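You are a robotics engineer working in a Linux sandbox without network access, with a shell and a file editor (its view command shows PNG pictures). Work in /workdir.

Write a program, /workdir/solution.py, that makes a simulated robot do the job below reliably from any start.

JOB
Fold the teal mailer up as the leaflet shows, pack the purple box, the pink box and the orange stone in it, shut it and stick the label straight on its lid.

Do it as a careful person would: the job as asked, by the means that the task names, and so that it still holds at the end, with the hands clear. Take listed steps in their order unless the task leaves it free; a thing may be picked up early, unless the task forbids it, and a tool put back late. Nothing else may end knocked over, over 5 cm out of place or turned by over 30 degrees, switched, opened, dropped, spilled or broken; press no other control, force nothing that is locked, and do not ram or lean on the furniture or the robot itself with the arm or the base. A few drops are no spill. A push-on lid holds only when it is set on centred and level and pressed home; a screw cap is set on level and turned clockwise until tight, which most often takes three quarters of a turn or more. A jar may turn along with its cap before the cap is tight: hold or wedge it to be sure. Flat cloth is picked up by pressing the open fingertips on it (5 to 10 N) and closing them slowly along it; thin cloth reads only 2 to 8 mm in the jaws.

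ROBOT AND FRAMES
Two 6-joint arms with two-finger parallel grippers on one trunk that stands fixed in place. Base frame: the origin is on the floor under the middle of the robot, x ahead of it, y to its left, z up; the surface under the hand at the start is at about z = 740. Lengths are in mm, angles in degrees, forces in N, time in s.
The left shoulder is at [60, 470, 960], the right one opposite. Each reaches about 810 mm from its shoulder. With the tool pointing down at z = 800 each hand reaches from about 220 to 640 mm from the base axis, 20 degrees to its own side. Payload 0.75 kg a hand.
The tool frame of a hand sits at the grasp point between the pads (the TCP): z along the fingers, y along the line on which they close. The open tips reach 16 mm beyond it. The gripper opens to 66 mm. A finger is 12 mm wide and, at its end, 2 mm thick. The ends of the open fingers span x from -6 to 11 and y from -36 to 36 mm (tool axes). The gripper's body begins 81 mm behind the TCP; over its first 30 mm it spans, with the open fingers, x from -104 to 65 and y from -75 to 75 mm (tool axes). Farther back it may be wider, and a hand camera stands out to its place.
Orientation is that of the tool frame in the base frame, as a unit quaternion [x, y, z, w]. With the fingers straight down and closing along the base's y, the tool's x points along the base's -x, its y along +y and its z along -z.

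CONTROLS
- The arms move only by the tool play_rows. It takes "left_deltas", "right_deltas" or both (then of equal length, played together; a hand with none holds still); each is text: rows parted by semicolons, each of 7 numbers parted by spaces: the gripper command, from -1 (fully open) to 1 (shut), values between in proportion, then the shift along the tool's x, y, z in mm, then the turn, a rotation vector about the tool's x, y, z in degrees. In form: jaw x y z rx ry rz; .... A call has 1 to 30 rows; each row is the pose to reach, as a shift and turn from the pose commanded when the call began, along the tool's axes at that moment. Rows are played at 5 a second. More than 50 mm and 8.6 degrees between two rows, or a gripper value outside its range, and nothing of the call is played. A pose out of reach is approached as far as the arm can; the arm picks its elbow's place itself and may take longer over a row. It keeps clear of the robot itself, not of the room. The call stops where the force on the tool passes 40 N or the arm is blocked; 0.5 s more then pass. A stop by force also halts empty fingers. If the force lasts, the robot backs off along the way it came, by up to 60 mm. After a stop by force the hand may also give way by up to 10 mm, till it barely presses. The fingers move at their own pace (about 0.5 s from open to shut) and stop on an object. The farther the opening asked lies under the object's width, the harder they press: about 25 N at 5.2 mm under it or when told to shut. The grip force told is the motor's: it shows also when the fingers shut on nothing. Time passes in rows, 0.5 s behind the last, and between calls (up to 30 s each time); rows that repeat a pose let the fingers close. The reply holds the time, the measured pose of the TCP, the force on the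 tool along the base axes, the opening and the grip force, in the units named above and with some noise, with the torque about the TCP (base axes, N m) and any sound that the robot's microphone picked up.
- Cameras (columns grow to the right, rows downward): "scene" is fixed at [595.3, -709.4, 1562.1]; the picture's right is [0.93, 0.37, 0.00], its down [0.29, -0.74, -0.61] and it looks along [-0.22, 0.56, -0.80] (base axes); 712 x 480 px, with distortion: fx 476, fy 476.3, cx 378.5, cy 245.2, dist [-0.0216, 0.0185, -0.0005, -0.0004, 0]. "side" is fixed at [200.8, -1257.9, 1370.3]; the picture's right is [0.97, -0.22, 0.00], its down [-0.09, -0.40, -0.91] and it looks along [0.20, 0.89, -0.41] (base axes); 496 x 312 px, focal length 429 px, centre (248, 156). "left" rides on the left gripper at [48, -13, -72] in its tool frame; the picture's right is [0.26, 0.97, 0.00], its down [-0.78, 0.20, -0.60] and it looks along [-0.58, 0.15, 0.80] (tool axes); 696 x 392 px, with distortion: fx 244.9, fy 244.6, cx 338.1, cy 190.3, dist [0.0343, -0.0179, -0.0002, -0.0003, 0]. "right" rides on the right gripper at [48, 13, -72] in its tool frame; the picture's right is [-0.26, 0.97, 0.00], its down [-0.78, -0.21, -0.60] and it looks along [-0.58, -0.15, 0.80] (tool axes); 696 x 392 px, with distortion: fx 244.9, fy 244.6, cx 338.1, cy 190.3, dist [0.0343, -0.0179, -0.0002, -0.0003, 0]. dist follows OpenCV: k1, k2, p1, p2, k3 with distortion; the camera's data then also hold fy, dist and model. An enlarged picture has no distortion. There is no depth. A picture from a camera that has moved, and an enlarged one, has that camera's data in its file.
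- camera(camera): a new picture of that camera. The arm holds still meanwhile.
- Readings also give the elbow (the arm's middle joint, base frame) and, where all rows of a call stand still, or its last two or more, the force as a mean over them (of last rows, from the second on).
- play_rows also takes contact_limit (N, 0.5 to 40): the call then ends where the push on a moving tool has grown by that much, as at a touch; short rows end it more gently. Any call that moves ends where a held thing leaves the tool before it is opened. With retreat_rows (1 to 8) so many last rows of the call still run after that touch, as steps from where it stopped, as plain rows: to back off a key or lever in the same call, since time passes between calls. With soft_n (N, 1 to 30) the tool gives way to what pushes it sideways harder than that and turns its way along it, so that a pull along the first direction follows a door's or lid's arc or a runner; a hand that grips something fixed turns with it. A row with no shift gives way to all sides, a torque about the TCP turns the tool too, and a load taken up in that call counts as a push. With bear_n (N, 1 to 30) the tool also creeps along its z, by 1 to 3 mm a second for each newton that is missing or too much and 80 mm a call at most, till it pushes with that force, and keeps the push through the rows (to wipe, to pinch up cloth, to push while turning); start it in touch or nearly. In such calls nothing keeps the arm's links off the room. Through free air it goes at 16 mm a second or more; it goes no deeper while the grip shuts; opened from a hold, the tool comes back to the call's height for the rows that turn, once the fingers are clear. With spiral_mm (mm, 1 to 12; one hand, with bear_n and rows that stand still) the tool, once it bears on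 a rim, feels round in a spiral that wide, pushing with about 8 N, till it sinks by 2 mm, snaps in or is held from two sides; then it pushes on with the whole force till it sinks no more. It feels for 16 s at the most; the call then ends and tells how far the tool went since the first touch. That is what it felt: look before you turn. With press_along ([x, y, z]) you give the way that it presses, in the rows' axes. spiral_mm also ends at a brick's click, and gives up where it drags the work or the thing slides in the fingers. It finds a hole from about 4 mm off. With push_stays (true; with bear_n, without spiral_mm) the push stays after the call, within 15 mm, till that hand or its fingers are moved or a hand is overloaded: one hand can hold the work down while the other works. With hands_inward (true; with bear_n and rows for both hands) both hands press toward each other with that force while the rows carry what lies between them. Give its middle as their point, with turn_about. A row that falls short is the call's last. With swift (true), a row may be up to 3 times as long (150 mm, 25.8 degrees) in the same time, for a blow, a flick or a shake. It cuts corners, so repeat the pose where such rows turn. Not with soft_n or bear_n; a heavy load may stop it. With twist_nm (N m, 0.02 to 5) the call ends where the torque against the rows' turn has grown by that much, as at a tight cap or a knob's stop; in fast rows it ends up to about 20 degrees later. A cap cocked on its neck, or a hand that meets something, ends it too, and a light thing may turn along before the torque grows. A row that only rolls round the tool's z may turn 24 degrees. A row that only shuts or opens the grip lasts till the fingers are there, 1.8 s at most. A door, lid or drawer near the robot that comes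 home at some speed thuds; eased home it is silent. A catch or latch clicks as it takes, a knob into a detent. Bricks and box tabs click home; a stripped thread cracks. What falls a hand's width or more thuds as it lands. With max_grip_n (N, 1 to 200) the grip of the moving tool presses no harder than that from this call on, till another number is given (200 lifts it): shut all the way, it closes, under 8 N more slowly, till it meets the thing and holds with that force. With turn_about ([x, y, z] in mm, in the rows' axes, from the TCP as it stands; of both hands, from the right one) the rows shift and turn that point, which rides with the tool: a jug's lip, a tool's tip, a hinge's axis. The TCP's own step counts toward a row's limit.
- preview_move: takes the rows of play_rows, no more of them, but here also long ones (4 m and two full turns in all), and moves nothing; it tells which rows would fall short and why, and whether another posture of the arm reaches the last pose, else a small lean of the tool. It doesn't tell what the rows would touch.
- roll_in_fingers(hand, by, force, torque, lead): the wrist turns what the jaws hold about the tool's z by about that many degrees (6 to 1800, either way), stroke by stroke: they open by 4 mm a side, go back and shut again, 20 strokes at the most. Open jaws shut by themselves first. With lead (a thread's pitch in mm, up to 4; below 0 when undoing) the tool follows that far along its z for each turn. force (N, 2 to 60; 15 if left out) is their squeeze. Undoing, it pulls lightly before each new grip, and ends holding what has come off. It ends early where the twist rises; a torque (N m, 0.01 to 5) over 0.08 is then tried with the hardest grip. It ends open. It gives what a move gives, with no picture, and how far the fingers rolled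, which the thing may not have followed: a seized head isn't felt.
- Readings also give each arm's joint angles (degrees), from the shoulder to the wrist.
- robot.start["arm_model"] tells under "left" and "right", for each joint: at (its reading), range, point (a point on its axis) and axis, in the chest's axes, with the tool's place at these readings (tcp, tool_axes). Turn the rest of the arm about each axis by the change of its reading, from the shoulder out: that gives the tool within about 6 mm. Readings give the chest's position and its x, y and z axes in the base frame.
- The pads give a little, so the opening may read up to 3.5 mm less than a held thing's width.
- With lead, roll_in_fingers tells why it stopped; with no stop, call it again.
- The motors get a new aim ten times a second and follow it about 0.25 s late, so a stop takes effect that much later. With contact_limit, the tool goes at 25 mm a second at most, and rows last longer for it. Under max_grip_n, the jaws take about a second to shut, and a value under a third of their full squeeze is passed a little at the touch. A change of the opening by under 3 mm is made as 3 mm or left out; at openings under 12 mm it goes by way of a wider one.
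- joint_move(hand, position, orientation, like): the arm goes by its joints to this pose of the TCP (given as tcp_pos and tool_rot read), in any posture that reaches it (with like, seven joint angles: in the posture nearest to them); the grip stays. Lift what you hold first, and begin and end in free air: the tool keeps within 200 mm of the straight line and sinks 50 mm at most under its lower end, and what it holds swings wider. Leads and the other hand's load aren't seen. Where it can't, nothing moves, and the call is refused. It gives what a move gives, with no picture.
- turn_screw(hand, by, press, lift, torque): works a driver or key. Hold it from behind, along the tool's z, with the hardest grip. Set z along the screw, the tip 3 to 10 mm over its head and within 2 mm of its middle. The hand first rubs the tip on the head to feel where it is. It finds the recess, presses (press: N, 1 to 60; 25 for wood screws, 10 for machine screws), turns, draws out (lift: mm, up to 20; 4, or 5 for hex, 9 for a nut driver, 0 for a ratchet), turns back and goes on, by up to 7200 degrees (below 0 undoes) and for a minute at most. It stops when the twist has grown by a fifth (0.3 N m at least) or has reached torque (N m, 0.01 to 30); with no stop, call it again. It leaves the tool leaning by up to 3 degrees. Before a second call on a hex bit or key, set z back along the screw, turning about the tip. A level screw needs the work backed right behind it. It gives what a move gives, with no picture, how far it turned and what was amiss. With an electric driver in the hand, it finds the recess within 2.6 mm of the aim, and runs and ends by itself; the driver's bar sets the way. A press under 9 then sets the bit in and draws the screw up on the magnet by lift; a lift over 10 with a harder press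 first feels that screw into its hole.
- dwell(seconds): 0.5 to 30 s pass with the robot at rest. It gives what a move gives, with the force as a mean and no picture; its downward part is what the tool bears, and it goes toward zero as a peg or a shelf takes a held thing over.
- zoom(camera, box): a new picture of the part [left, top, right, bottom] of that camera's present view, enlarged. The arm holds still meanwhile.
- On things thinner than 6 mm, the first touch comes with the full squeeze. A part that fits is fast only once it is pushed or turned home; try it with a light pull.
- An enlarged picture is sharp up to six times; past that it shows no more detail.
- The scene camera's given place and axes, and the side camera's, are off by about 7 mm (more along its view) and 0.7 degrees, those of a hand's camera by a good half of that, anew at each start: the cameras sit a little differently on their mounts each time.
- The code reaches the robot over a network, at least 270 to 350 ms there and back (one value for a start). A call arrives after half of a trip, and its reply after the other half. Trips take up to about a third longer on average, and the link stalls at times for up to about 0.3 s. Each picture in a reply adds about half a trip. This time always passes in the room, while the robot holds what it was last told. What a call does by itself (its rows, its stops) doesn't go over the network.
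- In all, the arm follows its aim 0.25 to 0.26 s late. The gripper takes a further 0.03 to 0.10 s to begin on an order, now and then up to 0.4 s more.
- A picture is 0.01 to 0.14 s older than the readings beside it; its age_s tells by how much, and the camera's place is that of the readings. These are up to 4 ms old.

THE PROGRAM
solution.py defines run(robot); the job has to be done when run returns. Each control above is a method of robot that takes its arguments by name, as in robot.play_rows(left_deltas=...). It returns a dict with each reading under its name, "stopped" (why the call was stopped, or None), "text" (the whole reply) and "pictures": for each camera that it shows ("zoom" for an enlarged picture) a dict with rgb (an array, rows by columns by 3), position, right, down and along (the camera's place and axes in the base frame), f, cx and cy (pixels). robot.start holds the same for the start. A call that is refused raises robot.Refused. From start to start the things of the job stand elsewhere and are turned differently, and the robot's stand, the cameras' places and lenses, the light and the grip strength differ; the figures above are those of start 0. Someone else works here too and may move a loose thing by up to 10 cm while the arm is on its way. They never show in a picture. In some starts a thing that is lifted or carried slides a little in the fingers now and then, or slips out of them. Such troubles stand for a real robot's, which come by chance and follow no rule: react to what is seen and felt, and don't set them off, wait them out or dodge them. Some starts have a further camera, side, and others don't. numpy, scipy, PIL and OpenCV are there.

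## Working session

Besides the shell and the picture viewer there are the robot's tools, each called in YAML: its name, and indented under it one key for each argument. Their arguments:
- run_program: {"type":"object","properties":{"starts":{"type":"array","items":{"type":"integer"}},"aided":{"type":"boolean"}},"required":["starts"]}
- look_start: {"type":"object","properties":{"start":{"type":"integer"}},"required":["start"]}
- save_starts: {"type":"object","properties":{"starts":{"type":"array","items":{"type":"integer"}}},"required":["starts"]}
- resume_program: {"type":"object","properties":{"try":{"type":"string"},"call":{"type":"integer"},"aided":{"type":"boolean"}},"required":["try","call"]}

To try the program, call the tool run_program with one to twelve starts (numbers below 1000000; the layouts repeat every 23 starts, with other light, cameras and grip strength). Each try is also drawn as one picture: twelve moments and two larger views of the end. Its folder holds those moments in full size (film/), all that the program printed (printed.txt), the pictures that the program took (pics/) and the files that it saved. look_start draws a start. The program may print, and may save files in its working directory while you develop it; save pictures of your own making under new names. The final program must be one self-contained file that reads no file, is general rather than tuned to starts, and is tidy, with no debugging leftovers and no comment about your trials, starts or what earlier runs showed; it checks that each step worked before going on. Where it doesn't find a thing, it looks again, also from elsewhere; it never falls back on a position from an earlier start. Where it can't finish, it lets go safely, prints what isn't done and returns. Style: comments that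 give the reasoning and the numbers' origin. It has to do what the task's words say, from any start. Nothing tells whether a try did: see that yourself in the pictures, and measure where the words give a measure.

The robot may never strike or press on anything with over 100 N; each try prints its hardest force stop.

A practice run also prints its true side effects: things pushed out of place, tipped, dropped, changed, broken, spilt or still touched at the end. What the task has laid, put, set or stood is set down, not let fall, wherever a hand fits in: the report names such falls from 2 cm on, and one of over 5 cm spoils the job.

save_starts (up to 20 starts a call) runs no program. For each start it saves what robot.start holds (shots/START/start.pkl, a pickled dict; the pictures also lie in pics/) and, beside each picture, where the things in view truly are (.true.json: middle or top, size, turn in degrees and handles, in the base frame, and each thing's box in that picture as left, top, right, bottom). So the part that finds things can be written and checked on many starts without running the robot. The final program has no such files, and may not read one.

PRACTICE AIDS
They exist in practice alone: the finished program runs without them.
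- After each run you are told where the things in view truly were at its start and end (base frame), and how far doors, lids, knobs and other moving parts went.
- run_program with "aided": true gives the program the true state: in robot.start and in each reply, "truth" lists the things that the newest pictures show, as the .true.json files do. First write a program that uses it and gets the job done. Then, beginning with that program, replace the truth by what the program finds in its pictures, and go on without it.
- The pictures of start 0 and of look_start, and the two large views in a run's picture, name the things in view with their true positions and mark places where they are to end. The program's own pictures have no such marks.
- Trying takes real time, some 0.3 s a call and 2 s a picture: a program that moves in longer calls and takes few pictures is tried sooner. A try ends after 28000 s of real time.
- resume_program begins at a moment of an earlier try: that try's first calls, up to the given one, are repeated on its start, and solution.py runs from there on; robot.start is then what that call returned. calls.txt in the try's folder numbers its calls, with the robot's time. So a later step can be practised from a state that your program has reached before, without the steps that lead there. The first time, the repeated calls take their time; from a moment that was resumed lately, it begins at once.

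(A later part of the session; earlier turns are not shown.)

View /workdir/m.png

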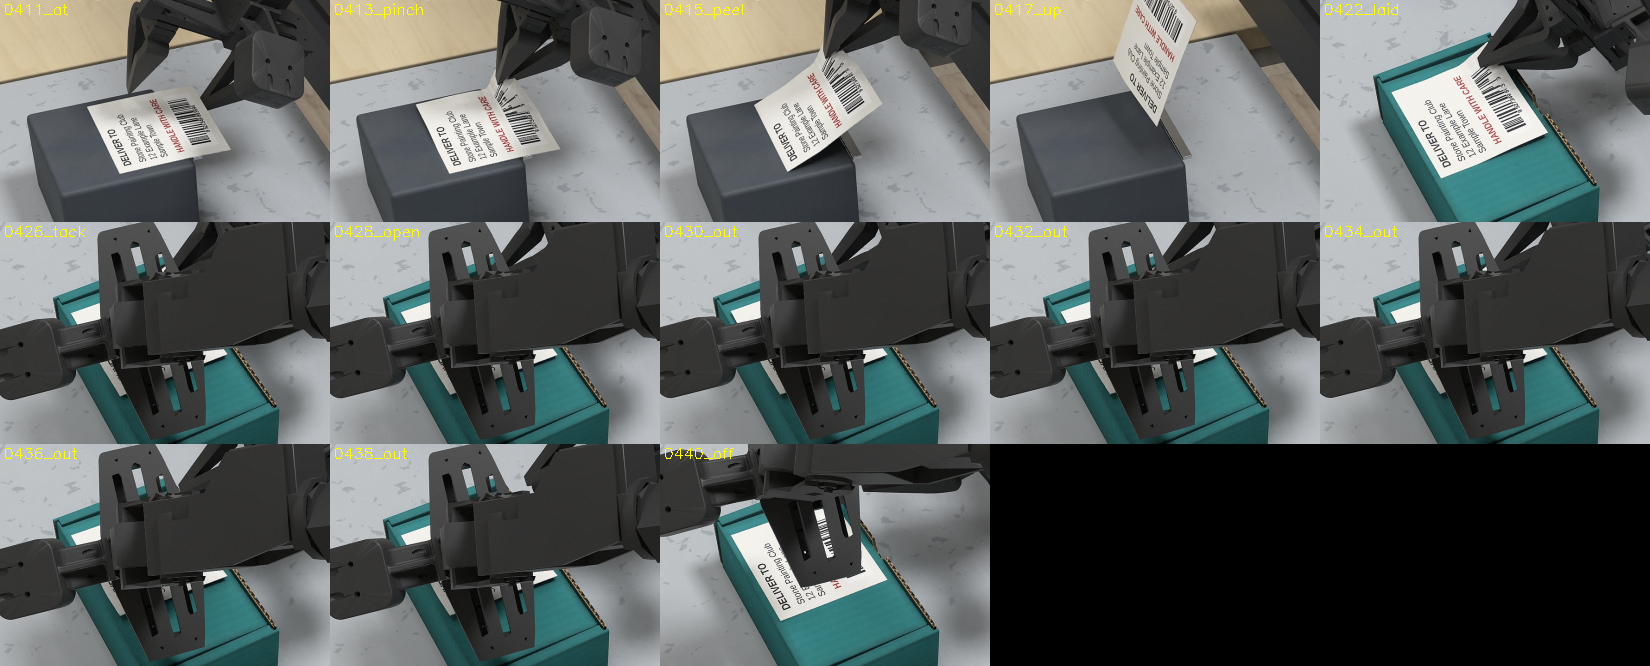

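```bash
cd /workdir && ls && wc -l src/*.py && cat src/a_base.py
```

```text
L
build.py
dev
dry.py
lay.py
m.png
mont.py
off.py
pics
runs
shots
solution.py
src
start0
t.py
t1.py
t10.py
t11.py
t12.py
t13.py
t14.py
t15.py
t16.py
t2.py
t3.py
t30.py
t4.py
t5.py
t6.py
t7.py
t8.py
t9.py
truths.pkl
x.py
x2.py
  380 src/a_base.py
  275 src/b_see.py
  150 src/c_cal.py
  209 src/d_shape.py
   25 src/e_survey.py
  421 src/f_fold.py
   94 src/g_pack.py
  125 src/h_lid.py
   39 src/i_label.py
  158 src/z_dev.py
 1876 total
import itertools
import re

import cv2
import numpy as np
from scipy.optimize import least_squares
from scipy.spatial import ConvexHull
from scipy.spatial.transform import Rotation

TABLE = 740.0
SIDES = ("left", "right")
UP = np.array([0.0, 0.0, 1.0])


class GiveUp(Exception):
    """A step could not be done, even after trying again."""


# ---------------------------------------------------------------- geometry

def vec(*v):
    return np.array(v, float)


def unit(v):
    v = np.asarray(v, float)
    return v / (np.linalg.norm(v) + 1e-12)


def cross(a, b):
    return np.array([a[1] * b[2] - a[2] * b[1], a[2] * b[0] - a[0] * b[2], a[0] * b[1] - a[1] * b[0]])


def sind(a):
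    return np.sin(np.radians(a))


def cosd(a):
    return np.cos(np.radians(a))


def wrap(a, period=360.0):
    return (a + period / 2) % period - period / 2


def turned(v):
    """Rotation matrix of a rotation vector in degrees."""
    return cv2.Rodrigues(np.radians(np.asarray(v, float)))[0]


def turn_of(R):
    """Rotation vector, in degrees, of a rotation matrix."""
    return Rotation.from_matrix(R).as_rotvec(degrees=True)


def about_z(a):
    return turned([0, 0, a])


def nearest_rotation(M):
    u, _, v = np.linalg.svd(M)
    return u @ v


def tool_axes(z, y):
    """Tool orientation with the fingers along z that close as nearly along y as they can."""
    z = unit(z)
    y = unit(np.asarray(y, float) - z * np.dot(y, z))
    return np.column_stack([cross(y, z), y, z])


def jaw_for(opening):
    return float(np.clip(1 - opening / 33.0, -1, 1))


# ---------------------------------------------------------------- arms

TIP = vec(2.3, 0, 16)            # the middle of the fingertips' ends in the tool frame
JOINTS = [0, 1, 3, 4, 5, 6]      # of the seven angles that are read, the third is a dummy

# What lies between the motors' readings and the true hand, and how large it may be (one sigma):
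# joint zeros, play taken up by the load, play taken up by the last motion, the arm's foot
# (shift, turn), and the camera's seat on the hand (shift, turn).
ZERO, LOAD_PLAY, MOVE_PLAY, FOOT, SEAT = slice(0, 6), slice(6, 12), slice(12, 18), slice(18, 24), slice(24, 30)
ERROR_SIGMA = vec(1.5, 1.5, 1.5, 2.5, 3, 3, 0.01, 0.01, 0.01, 0.4, 0.4, 0.4, 0.3, 0.1, 0.1, 0.2, 0.2, 0.2,
                  10, 10, 10, 0.3, 0.3, 0.5, 4, 4, 4, 0.4, 0.4, 0.4)


# How hard each joint pushes per radian that it is held off its command (N m), from the force readings.
STIFFNESS = vec(60, 270, 260, 20, 70, 20)
# A joint comes to rest this many degrees off its command: SAG for each N m of the arm's weight on it, and
# FRICTION, with 0.06 more for each N m, against its last motion. Fitted to readings after free moves.
SAG = vec(0, 0.134, 0.135, 0.7, 0.4, 0)
FRICTION = vec(0.11, 0.3, 0.25, 0.13, 0.22, 0.17)


class Arm:
    """One arm's kinematics, its calibration, and what was last commanded and read."""

    def __init__(self, side, start):
        self.side = side
        self.sign = 1 if side == "left" else -1
        model = start["arm_model"][side]
        chest = np.array(start["chest position"], float)
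        self.home = np.array(model["at"], float)[JOINTS]
        self.points = np.array(model["point"], float)[JOINTS] + chest
        self.axes = np.array([unit(a) for a in np.array(model["axis"], float)[JOINTS]])
        self.limits = np.array(model["range"], float)[JOINTS] + [3, -3]
        self.home_tcp = np.array(model["tcp"], float) + chest
        self.home_axes = nearest_rotation(np.array(model["tool_axes"], float).T)
        self.error = np.zeros(30)
        self.way = np.zeros(6)                   # the direction in which each joint last moved
        self.extra_lead = np.zeros((2, 6))       # learnt on top of sag and friction, moving down and moving up
        self.q = self.home.copy()
        self.take(start)
        self.command = (self.tcp, self.tcp_axes)
        self.q_command = self.q.copy()
        self.q_aim = self.q.copy()
        self.jaw = jaw_for(self.opening)
        self.lens = vec(48.2, -12.8 * self.sign, -72.3)      # the hand camera in the tool frame
        self.lens_axes = nearest_rotation(np.array([[0.2564, -0.7758, -0.5765], [0.9665, 0.2058, 0.153], [0, -0.5965, 0.8026]]))
        if side == "right":
            self.lens_axes = np.diag([1, -1, 1]) @ self.lens_axes @ np.diag([-1, 1, 1])

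    def chain(self, q):
        """TCP, tool axes, and each joint's point and axis."""
        R, t = np.eye(3), np.zeros(3)
        points, axes = np.empty((6, 3)), np.empty((6, 3))
        for i in range(6):
            points[i], axes[i] = R @ self.points[i] + t, R @ self.axes[i]
            R = R @ turned(self.axes[i] * (q[i] - self.home[i]))
            t = points[i] - R @ self.points[i]
        return R @ self.home_tcp + t, R @ self.home_axes, points, axes

    def load_signs(self, q):
        """Which way the hand's weight pushes each joint (a soft sign of its torque)."""
        tcp, R, points, axes = self.chain(q)
        centre = tcp - 110 * R[:, 2] - 10 * R[:, 0]
        return np.tanh((np.cross(centre - points, -UP) * axes).sum(1) / 12)

    def lead(self, q, way):
        """How far the command has to lie beyond the joint angles q, for joints that move this way."""
        tcp, R, points, axes = self.chain(q)
        # Upper arm, forearm and hand: the last joint that carries each, its weight in N, and its middle.
        parts = ((1, 8, (points[1] + points[2]) / 2), (2, 8, (points[2] + points[4]) / 2), (5, 10, tcp - R @ vec(10, 0, 110)))
        torque = sum((np.cross(middle - points, -UP) * axes).sum(1) * weight / 1000 * (np.arange(6) <= last) for last, weight, middle in parts)
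        return way * (FRICTION + 0.06 * np.abs(torque)) - SAG * torque + np.where(way > 0, self.extra_lead[1], self.extra_lead[0])

    def true_pose(self, q, error=None, way=None, load=None):
        e = self.error if error is None else error
        way = self.way if way is None else way
        load = self.load_signs(q) if load is None else load
        tcp, R = self.chain(q + e[ZERO] + e[LOAD_PLAY] * load - e[MOVE_PLAY] * way)[:2]
        foot = turned(e[FOOT][3:])
        return self.points[0] + foot @ (tcp - self.points[0]) + e[FOOT][:3], foot @ R

    def solve(self, tcp, R, q):
        """Joint angles near q at which the readings would give this pose, and the miss in mm."""
        q = np.array(q, float)
        for _ in range(40):
            t, Q, points, axes = self.chain(q)
            miss = np.r_[tcp - t, 200 * cv2.Rodrigues(R @ Q.T)[0].ravel()]
            if np.abs(miss).max() < 0.05:
                break
            J = np.vstack([np.cross(axes, t - points).T, 200 * axes.T])
            step = np.degrees(np.linalg.solve(J.T @ J + 20 * np.eye(6), J.T @ miss))
            before, q = q, np.clip(q + step * min(1, 20 / np.abs(step).max()), *self.limits.T)
            if np.abs(q - before).max() < 0.002:
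                break
        return q, float(np.linalg.norm(miss))

    def solve_true(self, tcp, R, q):
        """Readings near q at which the hand truly has this pose."""
        e = self.error
        foot = turned(e[FOOT][3:])
        tcp = self.points[0] + foot.T @ (tcp - e[FOOT][:3] - self.points[0])
        q, miss = self.solve(tcp, foot.T @ R, q + e[ZERO])
        return q - e[ZERO] - e[LOAD_PLAY] * self.load_signs(q), miss

    def take(self, reply):
        side = self.side
        self.tcp = np.array(reply[side + "_tcp_pos"], float)
        self.tcp_axes = Rotation.from_quat(reply[side + "_tool_rot"]).as_matrix()
        self.force = np.array(reply[side + "_ft_force"], float)
        self.opening = float(reply[side + "_opening"])
        # The pose is read more finely than the joint angles are.
        q = self.solve(self.tcp, self.tcp_axes, np.array(reply[side + "_joint angles"], float)[JOINTS])[0]
        self.way = np.clip(self.way + (q - self.q) / 0.3 * (np.abs(q - self.q) > 0.06), -1, 1)
        self.q = q

    def camera_pose(self, q, error=None, way=None, load=None):
        seat = (self.error if error is None else error)[SEAT]
        tcp, R = self.true_pose(q, error, way, load)
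        return tcp + R @ (self.lens + seat[:3]), R @ turned(seat[3:]) @ self.lens_axes

    def tip(self):
        """Where the point between the fingertips truly is, and the tool's axes."""
        tcp, R = self.true_pose(self.q)
        return tcp + R @ TIP, R

    def aim(self):
        """Where the fingertips were last sent."""
        tcp, R = self.true_pose(self.q_aim, way=np.zeros(6))
        return tcp + R @ TIP, R

    def posture(self, tip, R, q=None):
        return self.solve_true(tip - R @ TIP, R, self.q if q is None else q)

    def postures(self, stations):
        """Joint angles for many stations at once, in closed form, and the room (mm) left to the arm's limits.

        The shoulder, elbow and wrist bend in one upright plane, and the wrist's three axes meet in a point."""
        tcp, R0, (_, shoulder, elbow, _, wrist, _), _ = self.chain(vec(0, 0, 90, 0, 0, 0))
        a, b = np.linalg.norm(elbow - shoulder), np.linalg.norm(wrist - elbow)
        crook = np.arctan2(*(elbow - shoulder)[::2])
        R = np.array([s[1] for s in stations])
        x, y, h = (np.array([s[0] for s in stations]) - R @ (TIP + R0.T @ (tcp - wrist)) - self.error[FOOT][:3] - shoulder).T
        span = np.sqrt(x * x + y * y + h * h)
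        bend = np.arccos(np.clip((span ** 2 - a * a - b * b) / (2 * a * b), -1, 1))
        heading, upper = np.arctan2(y, x), np.arctan2(np.hypot(x, y), h) - np.arctan2(b * np.sin(bend), a + b * np.cos(bend))
        forearm = Rotation.from_euler("ZY", np.c_[heading, upper + bend - np.pi / 2])
        hand = (forearm.inv() * Rotation.from_matrix(R @ R0.T)).as_euler("XYX")
        mirror = vec(-self.sign, 1, 1, -self.sign, 1, -self.sign)
        q = np.degrees(np.c_[heading, upper - crook, bend + crook, hand]) * mirror - self.error[ZERO]
        # A degree at a joint counts as 3 mm. The wrist must stay bent, or its two rolling joints would spin.
        room = 3 * np.minimum(np.minimum(q - self.limits[:, 0], self.limits[:, 1] - q)[:, [0, 1, 3, 4, 5]].min(1), q[:, 4] - 10)
        return q, np.minimum(room, np.minimum(a + b - 4 - span, span - 170))

    def compliance(self, q):
        """How far the tip moves (mm) and the tool turns (degrees) for each newton on the tip."""
        tcp, R, points, axes = self.chain(q)
        lever = np.cross(axes, tcp + R @ TIP - points)
        bend = lever / 1000 / STIFFNESS[:, None]
        return lever.T @ bend, np.degrees(axes.T @ bend)

    def pushing(self, station, force):
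        """The station to aim at so that the tips, held back at this one, push with the force."""
        shift, turn = self.compliance(self.posture(*station[:2], self.q_aim)[0])
        return (station[0] + shift @ force, turned(turn @ force) @ station[1]) + tuple(station[2:])


class Rig:
    """The robot, moved in true fingertip poses."""

    load = None

    def __init__(self, robot):
        self.robot = robot
        self.arms = {side: Arm(side, robot.start) for side in SIDES}
        self.reply = robot.start

    def call(self, name, **arguments):
        self.reply = getattr(self.robot, name)(**arguments)
        if "left_tcp_pos" in self.reply:
            for arm in self.arms.values():
                arm.take(self.reply)
        return self.reply

    def joint_path(self, arm, stations, step, turn, glide):
        """Joint angles and jaw, row by row, through stations (tip, axes[, jaw]) on straight lines.

        The jaw takes its new value as the hand sets out for a station, or glides to it on the way."""
        (tip, R), q, jaw, rows = arm.aim(), arm.q_aim, arm.jaw, []
        for station in stations:
            goal, Q = np.asarray(station[0], float), station[1]
            before, jaw = jaw, station[2] if len(station) > 2 else jaw
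            swing, spread = turn_of(R.T @ Q), (jaw - before) * glide
            n = max(1, int(np.ceil(max(np.linalg.norm(goal - tip) / step, np.linalg.norm(swing) / turn, 33 * abs(spread) / step) - 0.01)))
            for f in np.arange(1, n + 1) / n:
                q, miss = arm.posture(tip + (goal - tip) * f, R @ turned(swing * f), q)
                if miss > 6:
                    raise GiveUp(f"the {arm.side} hand cannot reach {np.round(goal)}")
                rows.append((q, jaw - spread * (1 - f)))
            tip, R = goal, Q
        return rows

    def move(self, left=None, right=None, step=30.0, turn=6.0, settle=0, glide=False, **options):
        """Lead the fingertips through stations. Returns False where the robot stopped short."""
        paths = {side: self.joint_path(self.arms[side], stations, step, turn, glide)
                 for side, stations in zip(SIDES, (left, right)) if stations}
        done = self.play(paths, **options)
        for _ in range(settle if done else 0):
            off = {side: [path[-1]] for side, path in paths.items() if self.lag(side) > 1.2}
            if not off:
                break
            done = self.play(off, from_reading=True)
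        return done

    def anchor(self, side):
        """Rows count from the last command, which no reading tells. In free air a move by the joints sets it anew."""
        arm = self.arms[side]
        tcp, R = arm.command
        like = np.zeros(7)
        like[JOINTS] = arm.q_command
        try:
            self.call("joint_move", hand=side, position=tcp.tolist(), orientation=Rotation.from_matrix(R).as_quat().tolist(), like=like.tolist())
        except self.robot.Refused:
            pass

    def lag(self, side):
        arm = self.arms[side]
        return float(np.linalg.norm(arm.tip()[0] - arm.aim()[0]))

    def play(self, paths, from_reading=False, free=True, **options):
        """Play joint paths, leading each joint by what its friction will cost."""
        count = max(len(path) for path in paths.values())
        commands, ways = {}, {}
        for side, path in paths.items():
            arm = self.arms[side]
            path = path + [path[-1]] * (count - len(path))
            last = arm.q - arm.error[MOVE_PLAY] * arm.way if from_reading else arm.q_aim
            lead, way, run = arm.q_command - last, np.zeros(6), np.zeros(6)
            commands[side] = []
            for q, jaw in path:
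                change = q - last
                moving = np.abs(change) > 0.06
                run = np.where(moving, np.where(np.sign(change) == way, run, 0) + np.abs(change), run)
                way = np.where(moving, np.sign(change), way)
                last = np.where(moving, q, last)
                lead = np.where(moving, arm.lead(q, way) + arm.error[MOVE_PLAY] * way, lead)
                commands[side].append((q, last + lead, jaw))
            ways[side] = way * (run > 1.5)
        if not self.send(commands, options):
            return False
        for side, way in ways.items() if free else ():
            arm = self.arms[side]
            surprise = np.clip(arm.q_command - arm.q - arm.lead(arm.q, way), -0.5, 0.5)
            arm.extra_lead += 0.12 * surprise * np.array([way < 0, way > 0])
        return True

    def within_limits(self, commands):
        """Rows as (aim, command, jaw, TCP, axes), split where a step would pass 50 mm or 8.6 degrees."""
        rows = {side: [] for side in commands}
        before = {side: (self.arms[side].q_aim, self.arms[side].q_command, *self.arms[side].command) for side in commands}
        for k in range(len(next(iter(commands.values())))):
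            parts = 1
            for side in commands:
                tcp, R = self.arms[side].chain(commands[side][k][1])[:2]
                parts = max(parts, np.linalg.norm(tcp - before[side][2]) / 44,
                            np.linalg.norm(turn_of(before[side][3].T @ R)) / 7.6)
            parts = int(np.ceil(parts))
            for side in commands:
                aim, command, jaw = commands[side][k]
                old_aim, old, old_tcp, old_R = before[side]
                tcp, R = self.arms[side].chain(command)[:2]
                for f in np.arange(1, parts + 1) / parts:
                    rows[side].append((old_aim + f * (aim - old_aim), old + f * (command - old), jaw,
                                       old_tcp + f * (tcp - old_tcp), old_R @ turned(f * turn_of(old_R.T @ R))))
                before[side] = (aim, command, tcp, R)
        return rows

    def send(self, commands, options):
        """Play rows of (aim, command, jaw), 30 at a call. Returns False where the robot stopped short."""
        while any(commands.values()):
            rows = self.within_limits(commands)
            resting = {side: (arm.q_aim, arm.q_command, arm.jaw) for side, arm in self.arms.items() if side not in rows}
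            texts = {}
            for side, part in rows.items():
                arm = self.arms[side]
                tcp, R = arm.command
                texts[side + "_deltas"] = "; ".join(
                    " ".join(f"{v:.3f}" for v in np.r_[jaw, R.T @ (p - tcp), turn_of(R.T @ Q)]) for _, _, jaw, p, Q in part[:30])
                arm.q_aim, arm.q_command, arm.jaw, *arm.command = part[:30][-1]
            reply = self.call("play_rows", **texts, **options)
            short = [arm for side, arm in self.arms.items() if reply["stopped"] or f"{side} hand out of reach" in reply["text"]]
            for arm in short:
                # The robot has set its command back to where the tool was, and the arm has sagged from there.
                arm.q_aim, arm.q_command = arm.q.copy(), arm.q + arm.lead(arm.q, np.zeros(6))
                arm.command = arm.chain(arm.q_command)[:2]
                self.anchor(arm.side)
            # Card that slides between half-open jaws counts as a lost load. That is no reason to stop.
            slipped = re.search(r"stopped in row (\d+)[^:]*: the held thing left", reply["text"])
            if short and (self.load or not slipped):
                return False
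            if slipped:
                commands = {side: [row[:3] for row in part[min(int(slipped[1]), len(part) - 1):]] for side, part in rows.items()}
                commands.update({side: [row] * len(next(iter(commands.values()))) for side, row in resting.items()})
            else:
                commands = {side: [row[:3] for row in part[30:]] for side, part in rows.items()}
        return True
```

```bash
cd /workdir && cat src/b_see.py src/c_cal.py
```

```text
# ---------------------------------------------------------------- pictures

class View:
    """A picture with its camera. p and R (right, down, along) are the best known true pose."""

    def __init__(self, picture):
        self.rgb = np.asarray(picture["rgb"])[..., :3]
        self.p = np.array(picture["position"], float)
        self.R = nearest_rotation(np.column_stack([picture["right"], picture["down"], picture["along"]]).astype(float))
        self.f = vec(picture["f"], picture.get("fy", picture["f"]))
        self.centre = vec(picture["cx"], picture["cy"]) - 0.5
        self.dist = np.array(picture.get("dist", np.zeros(5)), float)
        smooth = cv2.GaussianBlur(self.rgb.astype(np.float32), (0, 0), 0.6)
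        red, green, blue = smooth[..., 0], smooth[..., 1], smooth[..., 2]
        # The card has half as much red as green and blue, under any of the lights; greys give 0.
        self.teal = (0.7 * green + 0.3 * blue - red) / (green + red + 30)
        self.bright = smooth.max(2)
        self.red = red

    def project(self, points, p=None, R=None):
        local = (points - (self.p if p is None else p)) @ (self.R if R is None else R)
        depth = np.maximum(local[..., 2], 1e-3)
        x, y = local[..., 0] / depth, local[..., 1] / depth
        k1, k2, p1, p2, k3 = self.dist
        r = np.minimum(x * x + y * y, 3.2)       # beyond the picture's corners the polynomial folds back
        gain = 1 + r * (k1 + r * (k2 + r * k3))
        return np.stack([x * gain + 2 * p1 * x * y + p2 * (r + 2 * x * x),
                         y * gain + p1 * (r + 2 * y * y) + 2 * p2 * x * y], -1) * self.f + self.centre

    def rays(self, pixels):
        K = np.array([[self.f[0], 0, self.centre[0]], [0, self.f[1], self.centre[1]], [0, 0, 1]])
        flat = cv2.undistortPoints(np.asarray(pixels, float).reshape(-1, 1, 2), K, self.dist)[:, 0]
        return np.c_[flat, np.ones(len(flat))] @ self.R.T

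    def on_plane(self, pixels, z):
        rays = self.rays(pixels)
        return self.p + rays * ((z - self.p[2]) / np.minimum(rays[:, 2:], -1e-3))


def sample(image, pixels):
    """Bilinear lookup; NaN outside the picture."""
    pixels = np.clip(pixels, -1e4, 1e4).astype(np.float32)
    shape = pixels.shape[:-1]
    if pixels.size == 0:
        return np.zeros(shape + image.shape[2:], np.float32)
    grid = pixels if pixels.ndim == 3 else pixels.reshape(-1, 1, 2)
    found = cv2.remap(image.astype(np.float32, copy=False), grid, None, cv2.INTER_LINEAR, borderValue=(np.nan,) * 4)
    return found.reshape(shape + image.shape[2:])


# ---------------------------------------------------------------- the mailer

# The blank in its own frame: origin in the middle of the floor panel, X to the right along the
# box, Y towards the lid. Measured on rectified pictures of the flat card, which is 3 mm thick.
CARD = 3.0
HALF_X, HALF_Y, WALL = 93.3, 52.6, 58.0


def mirrored(half):
    return half + [(-x, y) for x, y in half[::-1] if x]


def panels():
    """name: (parent, a point on its crease, the way from the crease into the panel, outline)."""
    made = {
        "floor": (None, (0, 0), (0, 1), mirrored([(HALF_X, -HALF_Y), (HALF_X, HALF_Y)])),
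        "front": ("floor", (0, -HALF_Y), (0, -1), mirrored([(0, -100), (7, -103), (10, -110), (91, -110), (91, -HALF_Y)])),
        "back": ("floor", (0, HALF_Y), (0, 1), mirrored([(91, HALF_Y), (91, 111.5)])),
        "lid": ("back", (0, 110.7), (0, 1), mirrored([(83, 111.5), (83, 213)])),
        "flap": ("lid", (0, 211.7), (0, 1), mirrored([(78, 213), (78, 240), (76, 250), (71, 257.5), (63, 262.5), (54, 264)])),
    }
    ear = [(91, 55), (135, 55), (139.5, 59), (139.5, 93), (114, 108), (91, 108.5)]
    for s, tag in ((-1, "L"), (1, "R")):
        for name, parent, crease, outline in (
                ("front ear", "front", 90.0, [(x, -y) for x, y in ear]),
                ("back ear", "back", 90.0, ear),
                ("wing", "lid", 82.0, [(83, 113), (100, 118.5), (110, 126.5), (120, 139), (132, 157), (132, 189), (83, 205)]),
                ("outer", "floor", HALF_X, [(HALF_X, -54), (152.5, -54), (152.5, 54), (HALF_X, 54)]),
                ("top", "outer " + tag, 151.3, [(152.5, -50), (158.2, -49.7), (158.2, 49.7), (152.5, 50)]),
                ("inner", "top " + tag, 158.2, [(158.2, -49.7), (215.2, -46.7), (215.2, 46.7), (158.2, 49.7)])):
            made[f"{name} {tag}"] = (parent, (s * crease, 0), (s, 0), [(s * x, y) for x, y in outline])
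    return {name: (parent, vec(*at, 0), vec(*way, 0), np.array(outline, float))
            for name, (parent, at, way, outline) in made.items()}


PANELS = panels()


def rim_samples():
    """Points every 4 mm round each panel: panel name, point, outward normal, and whether the edge is cut."""
    found = {}
    for name, (_, _, _, outline) in PANELS.items():
        turn = np.sign(cv2.contourArea(outline.astype(np.float32), True))
        points, normals = [], []
        for a, b in zip(outline, np.roll(outline, -1, 0)):
            length = np.linalg.norm(b - a)
            if length >= 7:
                along = (b - a) / length
                for t in np.linspace(2.5, length - 2.5, max(1, int(length / 4))):
                    points.append(np.r_[a + along * t, 0])
                    normals.append(vec(along[1], -along[0], 0) * turn)
        found[name] = np.array(points), np.array(normals)
    return found


RIMS = rim_samples()


class Mailer:
    """Where the mailer lies and how far each crease is folded."""

    def __init__(self, x, y, yaw, angles=None):
        self.x, self.y, self.yaw = x, y, yaw
        self.angles = dict(angles or {name: 0.0 for name in PANELS if name != "floor"})

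    def copy(self, **changes):
        made = Mailer(self.x, self.y, self.yaw, self.angles)
        made.__dict__.update(changes)
        return made

    def folded(self, angles):
        return Mailer(self.x, self.y, self.yaw, {**self.angles, **angles})

    @property
    def axes(self):
        return about_z(self.yaw)

    def at(self, x, y, z):
        """A point of the box's frame (z above the table) in the robot's frame."""
        return self.axes @ vec(x, y, z) + vec(self.x, self.y, TABLE)

    def local(self, point):
        return (np.asarray(point, float) - vec(self.x, self.y, TABLE)) @ self.axes

    def frames(self):
        """For each panel the rotation and shift that take the flat blank's mid-plane to its place."""
        frames = {"floor": (self.axes, vec(self.x, self.y, TABLE + CARD / 2))}
        for name, (parent, crease, way, _) in PANELS.items():
            if parent:
                R, t = frames[parent]
                fold = turned(cross(way, UP) * self.angles[name])
                frames[name] = (R @ fold, t + R @ (crease - fold @ crease))
        return frames

    def on(self, name, x, y, z=0.0):
        """Where the blank's point (x, y) on this panel is, z off its mid-plane towards the inner face."""
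        R, t = self.frames()[name]
        return R @ vec(x, y, z) + t


def inside(outline, points):
    """Which of the 2D points lie in the polygon."""
    a, b = outline, np.roll(outline, -1, 0)
    x, y = points[:, :1], points[:, 1:2]
    straddles = (a[:, 1] > y) != (b[:, 1] > y)
    with np.errstate(divide="ignore", invalid="ignore"):
        beyond = x < a[:, 0] + (y - a[:, 1]) * (b[:, 0] - a[:, 0]) / (b[:, 1] - a[:, 1])
    return (straddles & beyond).sum(1) % 2 == 1


def card_along(frames, eye, points):
    """How far along the ray from the eye through each point (1 = the point) the first panel lies."""
    first = np.full(len(points), np.inf)
    for name, (R, t) in frames.items():
        origin, rays = (eye - t) @ R, (points - eye) @ R
        outline = PANELS[name][3]
        for face in (-CARD / 2, CARD / 2):
            with np.errstate(divide="ignore", invalid="ignore"):
                reach = (face - origin[2]) / rays[:, 2]
            hits = origin[:2] + rays[:, :2] * reach[:, None]
            near = np.flatnonzero((reach > 0) & (reach < first) & (hits > outline.min(0)).all(1) & (hits < outline.max(0)).all(1))
            near = near[inside(outline, hits[near])]
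            first[near] = reach[near]
    return first


def outline_points(mailer, view, p, R):
    """The points of the card's faces that lie on its outline in this view.

    Returns their panel's name, their place on the blank, their pixels and the outline's normal there."""
    frames = mailer.frames()
    names, spots, points, normals, tangents = [], [], [], [], []
    for name, (Q, t) in frames.items():
        rim, out = RIMS[name]
        rim = rim + UP * CARD / 2 * np.sign((p - t) @ Q[:, 2])
        names += [name] * len(rim)
        spots.append(rim)
        points.append(rim @ Q.T + t)
        normals.append(out @ Q.T)
        tangents.append(np.cross(out, UP) @ Q.T)
    names, spots, points, normals, tangents = np.array(names), *map(np.vstack, (spots, points, normals, tangents))
    pixels = view.project(points, p, R)
    height, width = view.teal.shape
    keep = ((points - p) @ R[:, 2] > 25) & (pixels > 4).all(1) & (pixels < (width - 5, height - 5)).all(1)
    names, spots, points, normals, tangents, pixels = (a[keep] for a in (names, spots, points, normals, tangents, pixels))
    sight = points - p
    sight /= np.linalg.norm(sight, axis=1)[:, None]
    side = np.cross(tangents, sight)
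    side /= np.linalg.norm(side, axis=1)[:, None] + 1e-9
    facing = (side * normals).sum(1)
    side *= np.sign(facing)[:, None]
    keep = (np.abs(facing) > 0.15) & np.isinf(card_along(frames, p, points + 4 * side))
    along = view.project(points + 0.5 * tangents, p, R) - pixels
    across = np.c_[along[:, 1], -along[:, 0]] / (np.linalg.norm(along, axis=1)[:, None] + 1e-9)
    across *= np.sign((across * (view.project(points + 0.5 * side, p, R) - pixels)).sum(1))[:, None]
    return names[keep], spots[keep], pixels[keep], across[keep]


def teal_edges(view, pixels, across, reach):
    """Along each normal the nearest strong step from teal to something that is not the (black) robot."""
    steps = np.arange(-reach - 4, reach + 4.1, 0.5)
    line = pixels[:, None] + across[:, None] * steps[None, :, None]
    teal, red = sample(view.teal, line), sample(view.red, line)
    drop = np.nan_to_num(teal[:, 6:-10] - teal[:, 10:-6])
    clean = (teal[:, 2:-14] > 0.13) & (teal[:, 14:-2] < 0.08) & (red[:, 16:] > 62)
    rank = np.where(clean, drop * (1 - 0.4 * np.abs(steps[8:-8]) / reach), 0)
    best, rows = rank.argmax(1), np.arange(len(pixels))
    window = np.clip(best[:, None] + np.arange(-3, 4), 0, drop.shape[1] - 1)
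    weight = np.maximum(drop[rows[:, None], window], 0) ** 2 + 1e-9
    offset = (weight * steps[8:-8][window]).sum(1) / weight.sum(1)
    return pixels + across * offset[:, None], rank[rows, best] > 0.05


def fit_mailer(mailer, views, loose, camera_sigma, reaches=(24, 14, 8, 5, 3, 3)):
    """Fit the mailer's outline to the views.

    loose maps "x", "y", "yaw" and crease names to how far each may be off (one sigma); each camera may be
    off by camera_sigma (mm, degrees). Returns the fitted mailer, the cameras' poses, and details of the fit."""
    keys = list(loose)
    sigma = np.r_[[loose[k] for k in keys], np.tile(np.repeat(camera_sigma, 3), len(views))]
    x = np.zeros(len(sigma))

    def state(x):
        made = mailer.copy()
        for key, change in zip(keys, x):
            if key in made.angles:
                made.angles[key] += change
            else:
                setattr(made, key, getattr(made, key) + change)
        shifts = x[len(keys):].reshape(-1, 6)
        return made, [(v.p + d[:3], turned(d[3:]) @ v.R) for v, d in zip(views, shifts)]

    def misses(x, matches):
        made, poses = state(x)
        frames = made.frames()
        out = []
        for view, pose, (groups, spots, target, across) in zip(views, poses, matches):
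            points = np.empty_like(spots)
            for name, rows in groups.items():
                points[rows] = spots[rows] @ frames[name][0].T + frames[name][1]
            out.append(((view.project(points, *pose) - target) * across).sum(1))
        return np.concatenate(out)

    for reach in reaches:
        made, poses = state(x)
        matches, expected = [], 0
        for view, pose in zip(views, poses):
            names, spots, pixels, across = outline_points(made, view, *pose)
            target, seen = teal_edges(view, pixels, across, reach)
            expected += int((sample(view.red, pixels + 3 * across) > 62).sum() + (sample(view.teal, pixels + 3 * across) > 0.13).sum())
            groups = {name: np.flatnonzero(names[seen] == name) for name in set(names[seen])}
            matches.append((groups, spots[seen], target[seen], across[seen]))
        scale = max(0.7, reach / 5)
        for _ in range(2):
            miss = misses(x, matches)
            J = np.column_stack([(misses(x + d, matches) - miss) / 0.02 for d in 0.02 * np.eye(len(x))])
            # Neighbouring points err alike, so a point counts as much as a pixel error of twice the scale.
            weight = 1 / (1 + (miss / scale) ** 2) / (2 * scale) ** 2
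            information = (J.T * weight) @ J
            x = x - np.linalg.solve(information + np.diag(sigma ** -2.0), (J.T * weight) @ miss + x / sigma ** 2)
    good = int((np.abs(misses(x, matches)) < 1.5).sum())
    spread = np.sqrt(np.diag(np.linalg.inv(information + np.diag(sigma ** -2.0))))
    return (*state(x), dict(good=good, share=good / max(expected, 1), information=information, spread=dict(zip(keys, spread))))


# ---------------------------------------------------------------- finding the blank, calibrating the arms

def plan_view(view, image, z, cell, x_range=(100, 900), y_range=(-800, 700)):
    """An image laid out on a level plane: rows run along x, columns along y."""
    x, y = np.meshgrid(np.arange(*x_range, cell), np.arange(*y_range, cell), indexing="ij")
    points = np.stack([x, y, np.full(x.shape, z)], -1).astype(float)
    ahead = (points - view.p) @ view.R[:, 2] > 0.45 * np.linalg.norm(points - view.p, axis=-1)
    return sample(image, np.where(ahead[..., None], view.project(points), -99)), points


def find_blank(views):
    """Search every place and turn for the flat blank. Returns it and the share of it that was matched."""
    cell, half = 5, 60
    evidence = 0
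    for view in views:
        teal, points = plan_view(view, view.teal, TABLE + CARD, cell)
        red = plan_view(view, view.red, TABLE + CARD, cell)[0]
        evidence = evidence + np.where(teal > 0.13, 1.0, np.where(red > 75, -1.0, 0.0))
    evidence = np.clip(evidence, -1, 1).astype(np.float32)
    best = (-np.inf, None)
    for yaw in range(0, 360, 4):
        shape = np.zeros((2 * half + 1,) * 2, np.uint8)
        for _, _, _, outline in PANELS.values():
            cv2.fillPoly(shape, [np.round((outline @ about_z(yaw)[:2, :2].T)[:, ::-1] / cell + half).astype(np.int32)], 1)
        template = 2.0 * shape - cv2.dilate(shape, np.ones((9, 9), np.uint8))
        score = cv2.filter2D(evidence, -1, template.astype(np.float32), borderType=cv2.BORDER_CONSTANT)
        at = np.unravel_index(score.argmax(), score.shape)
        if score[at] / shape.sum() > best[0]:
            best = (score[at] / shape.sum(), Mailer(*points[at][:2], wrap(yaw)))
    return best[1], best[0]


def finger_wire(opening):
    """Points on the outline of the last 25 mm of both fingers, as the hand camera sees them, and points just past them."""
    edges = (((12.4, 12.8, -9), (7.2, 2.2, 16), 7), ((7.2, 0, 16), (-2.5, 0, 16), 3), ((-2.5, 0, 16), (-11.1, 2.3, -9), 7))
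    points, beyond = [], []
    for s in (-1, 1):
        for a, b, count in edges:
            a, b = (vec(v[0], s * (v[1] + opening / 2), v[2]) for v in (a, b))
            for f in np.linspace(0.15, 0.85, count) if count > 3 else (0.35, 0.55, 0.75):
                points.append(a + (b - a) * f)
                beyond.append(points[-1] + 0.3 * s * unit(b - a))
    return np.array(points), np.array(beyond)


def camera_seat(arm, views):
    """How far the hand camera sits from its nominal place, from the open fingers' outline in its pictures."""
    view = views[0]
    image = np.mean([v.bright for v in views], 0)       # the fingers stay, the background averages out
    points, beyond = finger_wire(66)

    def pixels(shift):
        return view.project(points - shift, arm.lens, arm.lens_axes)

    along = view.project(beyond, arm.lens, arm.lens_axes) - pixels(0)
    out = np.c_[-along[:, 1], along[:, 0]] / np.linalg.norm(along, axis=1)[:, None]
    grid = np.stack(np.meshgrid(*[np.arange(-13.0, 14)] * 3), -1).reshape(-1, 1, 3)
    tone = np.log(image + 15)
    contrast = np.clip(sample(tone, pixels(grid) + 2 * out) - sample(tone, pixels(grid) - 2 * out), -0.5, 0.7)
    shift = grid[np.argmax(contrast.mean(1) - 2e-4 * (grid[:, 0] ** 2).sum(1)), 0]
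    steps = np.arange(-4, 4.1, 0.25)
    for _ in range(3):
        line = sample(image, pixels(shift)[:, None] + out[:, None] * steps[None, :, None])
        rise = np.maximum(line[:, 8:] - line[:, :-8], 0) ** 4 + 1e-6
        target = pixels(shift) + out * ((rise * steps[4:-4]).sum(1) / rise.sum(1))[:, None]
        shift = least_squares(lambda d: np.r_[((pixels(d) - target) * out).sum(1), 0.05 * d], shift, loss="soft_l1", f_scale=0.4).x
    return shift


class Sighting:
    """A hand camera's pose relative to the mailer, with the arm's readings at that moment."""

    def __init__(self, arm, mailer, pose, information):
        self.side, self.q, self.way, self.load = arm.side, arm.q.copy(), arm.way.copy(), arm.load_signs(arm.q)
        self.p, self.R = mailer.local(pose[0]), mailer.axes.T @ pose[1]
        into = np.kron(np.eye(2), mailer.axes)
        # What the error model leaves unexplained is about 0.7 mm and 0.15 degrees.
        covariance = np.linalg.inv(into.T @ information @ into + 1e-4 * np.eye(6)) + np.diag([0.5] * 3 + [0.02] * 3)
        self.whiten = np.linalg.cholesky(np.linalg.inv(covariance)).T


def calibrate(arms, mailer, sightings, seats):
    """Fit both arms' errors and the mailer's place to the sightings. Returns the mailer and each sighting's misfit."""
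    sigma = {side: ERROR_SIGMA.copy() for side in SIDES}
    prior = {side: np.zeros(30) for side in SIDES}
    for side, seat in seats.items():
        prior[side][SEAT][:3], sigma[side][SEAT][:3] = seat, 0.4

    def misses(side, error, place):
        placed = Mailer(*place)
        out = [(error - prior[side]) / sigma[side]]
        for s in sightings:
            if s.side == side:
                p, R = arms[side].camera_pose(s.q, error, s.way, s.load)
                out.append(s.whiten @ np.r_[placed.local(p) - s.p, np.degrees(cv2.Rodrigues(placed.axes.T @ R @ s.R.T)[0].ravel())])
        return np.concatenate(out)

    x = np.r_[arms["left"].error, arms["right"].error, mailer.x, mailer.y, mailer.yaw]
    for _ in range(4):
        normal, gradient, misfit = np.eye(63) * 1e-4, np.zeros(63), []
        for k, side in enumerate(SIDES):
            columns = np.r_[30 * k:30 * k + 30, 60:63]
            own = x[columns]
            miss = misses(side, own[:30], own[30:])
            J = np.column_stack([(misses(side, (own + d)[:30], (own + d)[30:]) - miss) / 0.01 for d in 0.01 * np.eye(33)])
            size = np.sqrt((miss[30:].reshape(-1, 6) ** 2).mean(1))
            weight = np.r_[np.ones(30), np.repeat(1 / np.maximum(size / 1.5, 1), 6)]
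            normal[np.ix_(columns, columns)] += (J.T * weight) @ J
            gradient[columns] += (J.T * weight) @ miss
            misfit += list(size)
        x = x - np.linalg.solve(normal, gradient)
    arms["left"].error, arms["right"].error = x[:30], x[30:60]
    return mailer.copy(x=x[60], y=x[61], yaw=x[62]), np.array(misfit)


class Eyes(Rig):
    """The robot with its cameras."""

    def __init__(self, robot):
        super().__init__(robot)
        self.fixed = {}          # the fixed cameras' corrected poses
        self.mailer = None

    def look(self, camera, box=None):
        if box is None:
            view = View(self.call("camera", camera=camera)["pictures"][camera])
        else:
            view = View(self.call("zoom", camera=camera, box=[int(v) for v in box])["pictures"]["zoom"])
        if camera in SIDES:
            view.p, view.R = self.arms[camera].camera_pose(self.arms[camera].q)
        elif camera in self.fixed:
            view.p, view.R = self.fixed[camera]
        return view

    def rest(self, side):
        """The hand's station beside the work, high and out of the cameras' way."""
        return vec(300, 400 * self.arms[side].sign, 1000), tool_axes(-UP, vec(0, 1, 0)), -1

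    def sight(self, side, sightings):
        """Take a hand picture of the flat blank and note where it was taken from."""
        arm, view = self.arms[side], self.look(side)
        wide = sum(s.side == side for s in sightings) < 3
        tries = [self.mailer] + ([find_blank([view])[0]] if wide else [])
        fits = [(fit_mailer(m, [view], {}, (12, 4), (40, 28, 20, 14, 8, 5, 3, 3) if wide else (20, 14, 8, 5, 3, 3)), m) for m in tries]
        (_, poses, fit), placed = max(fits, key=lambda f: f[0][2]["good"])
        if fit["good"] >= 60 and fit["share"] > 0.6:
            sightings.append(Sighting(arm, placed, poses[0], fit["information"]))
        return view, fit
```

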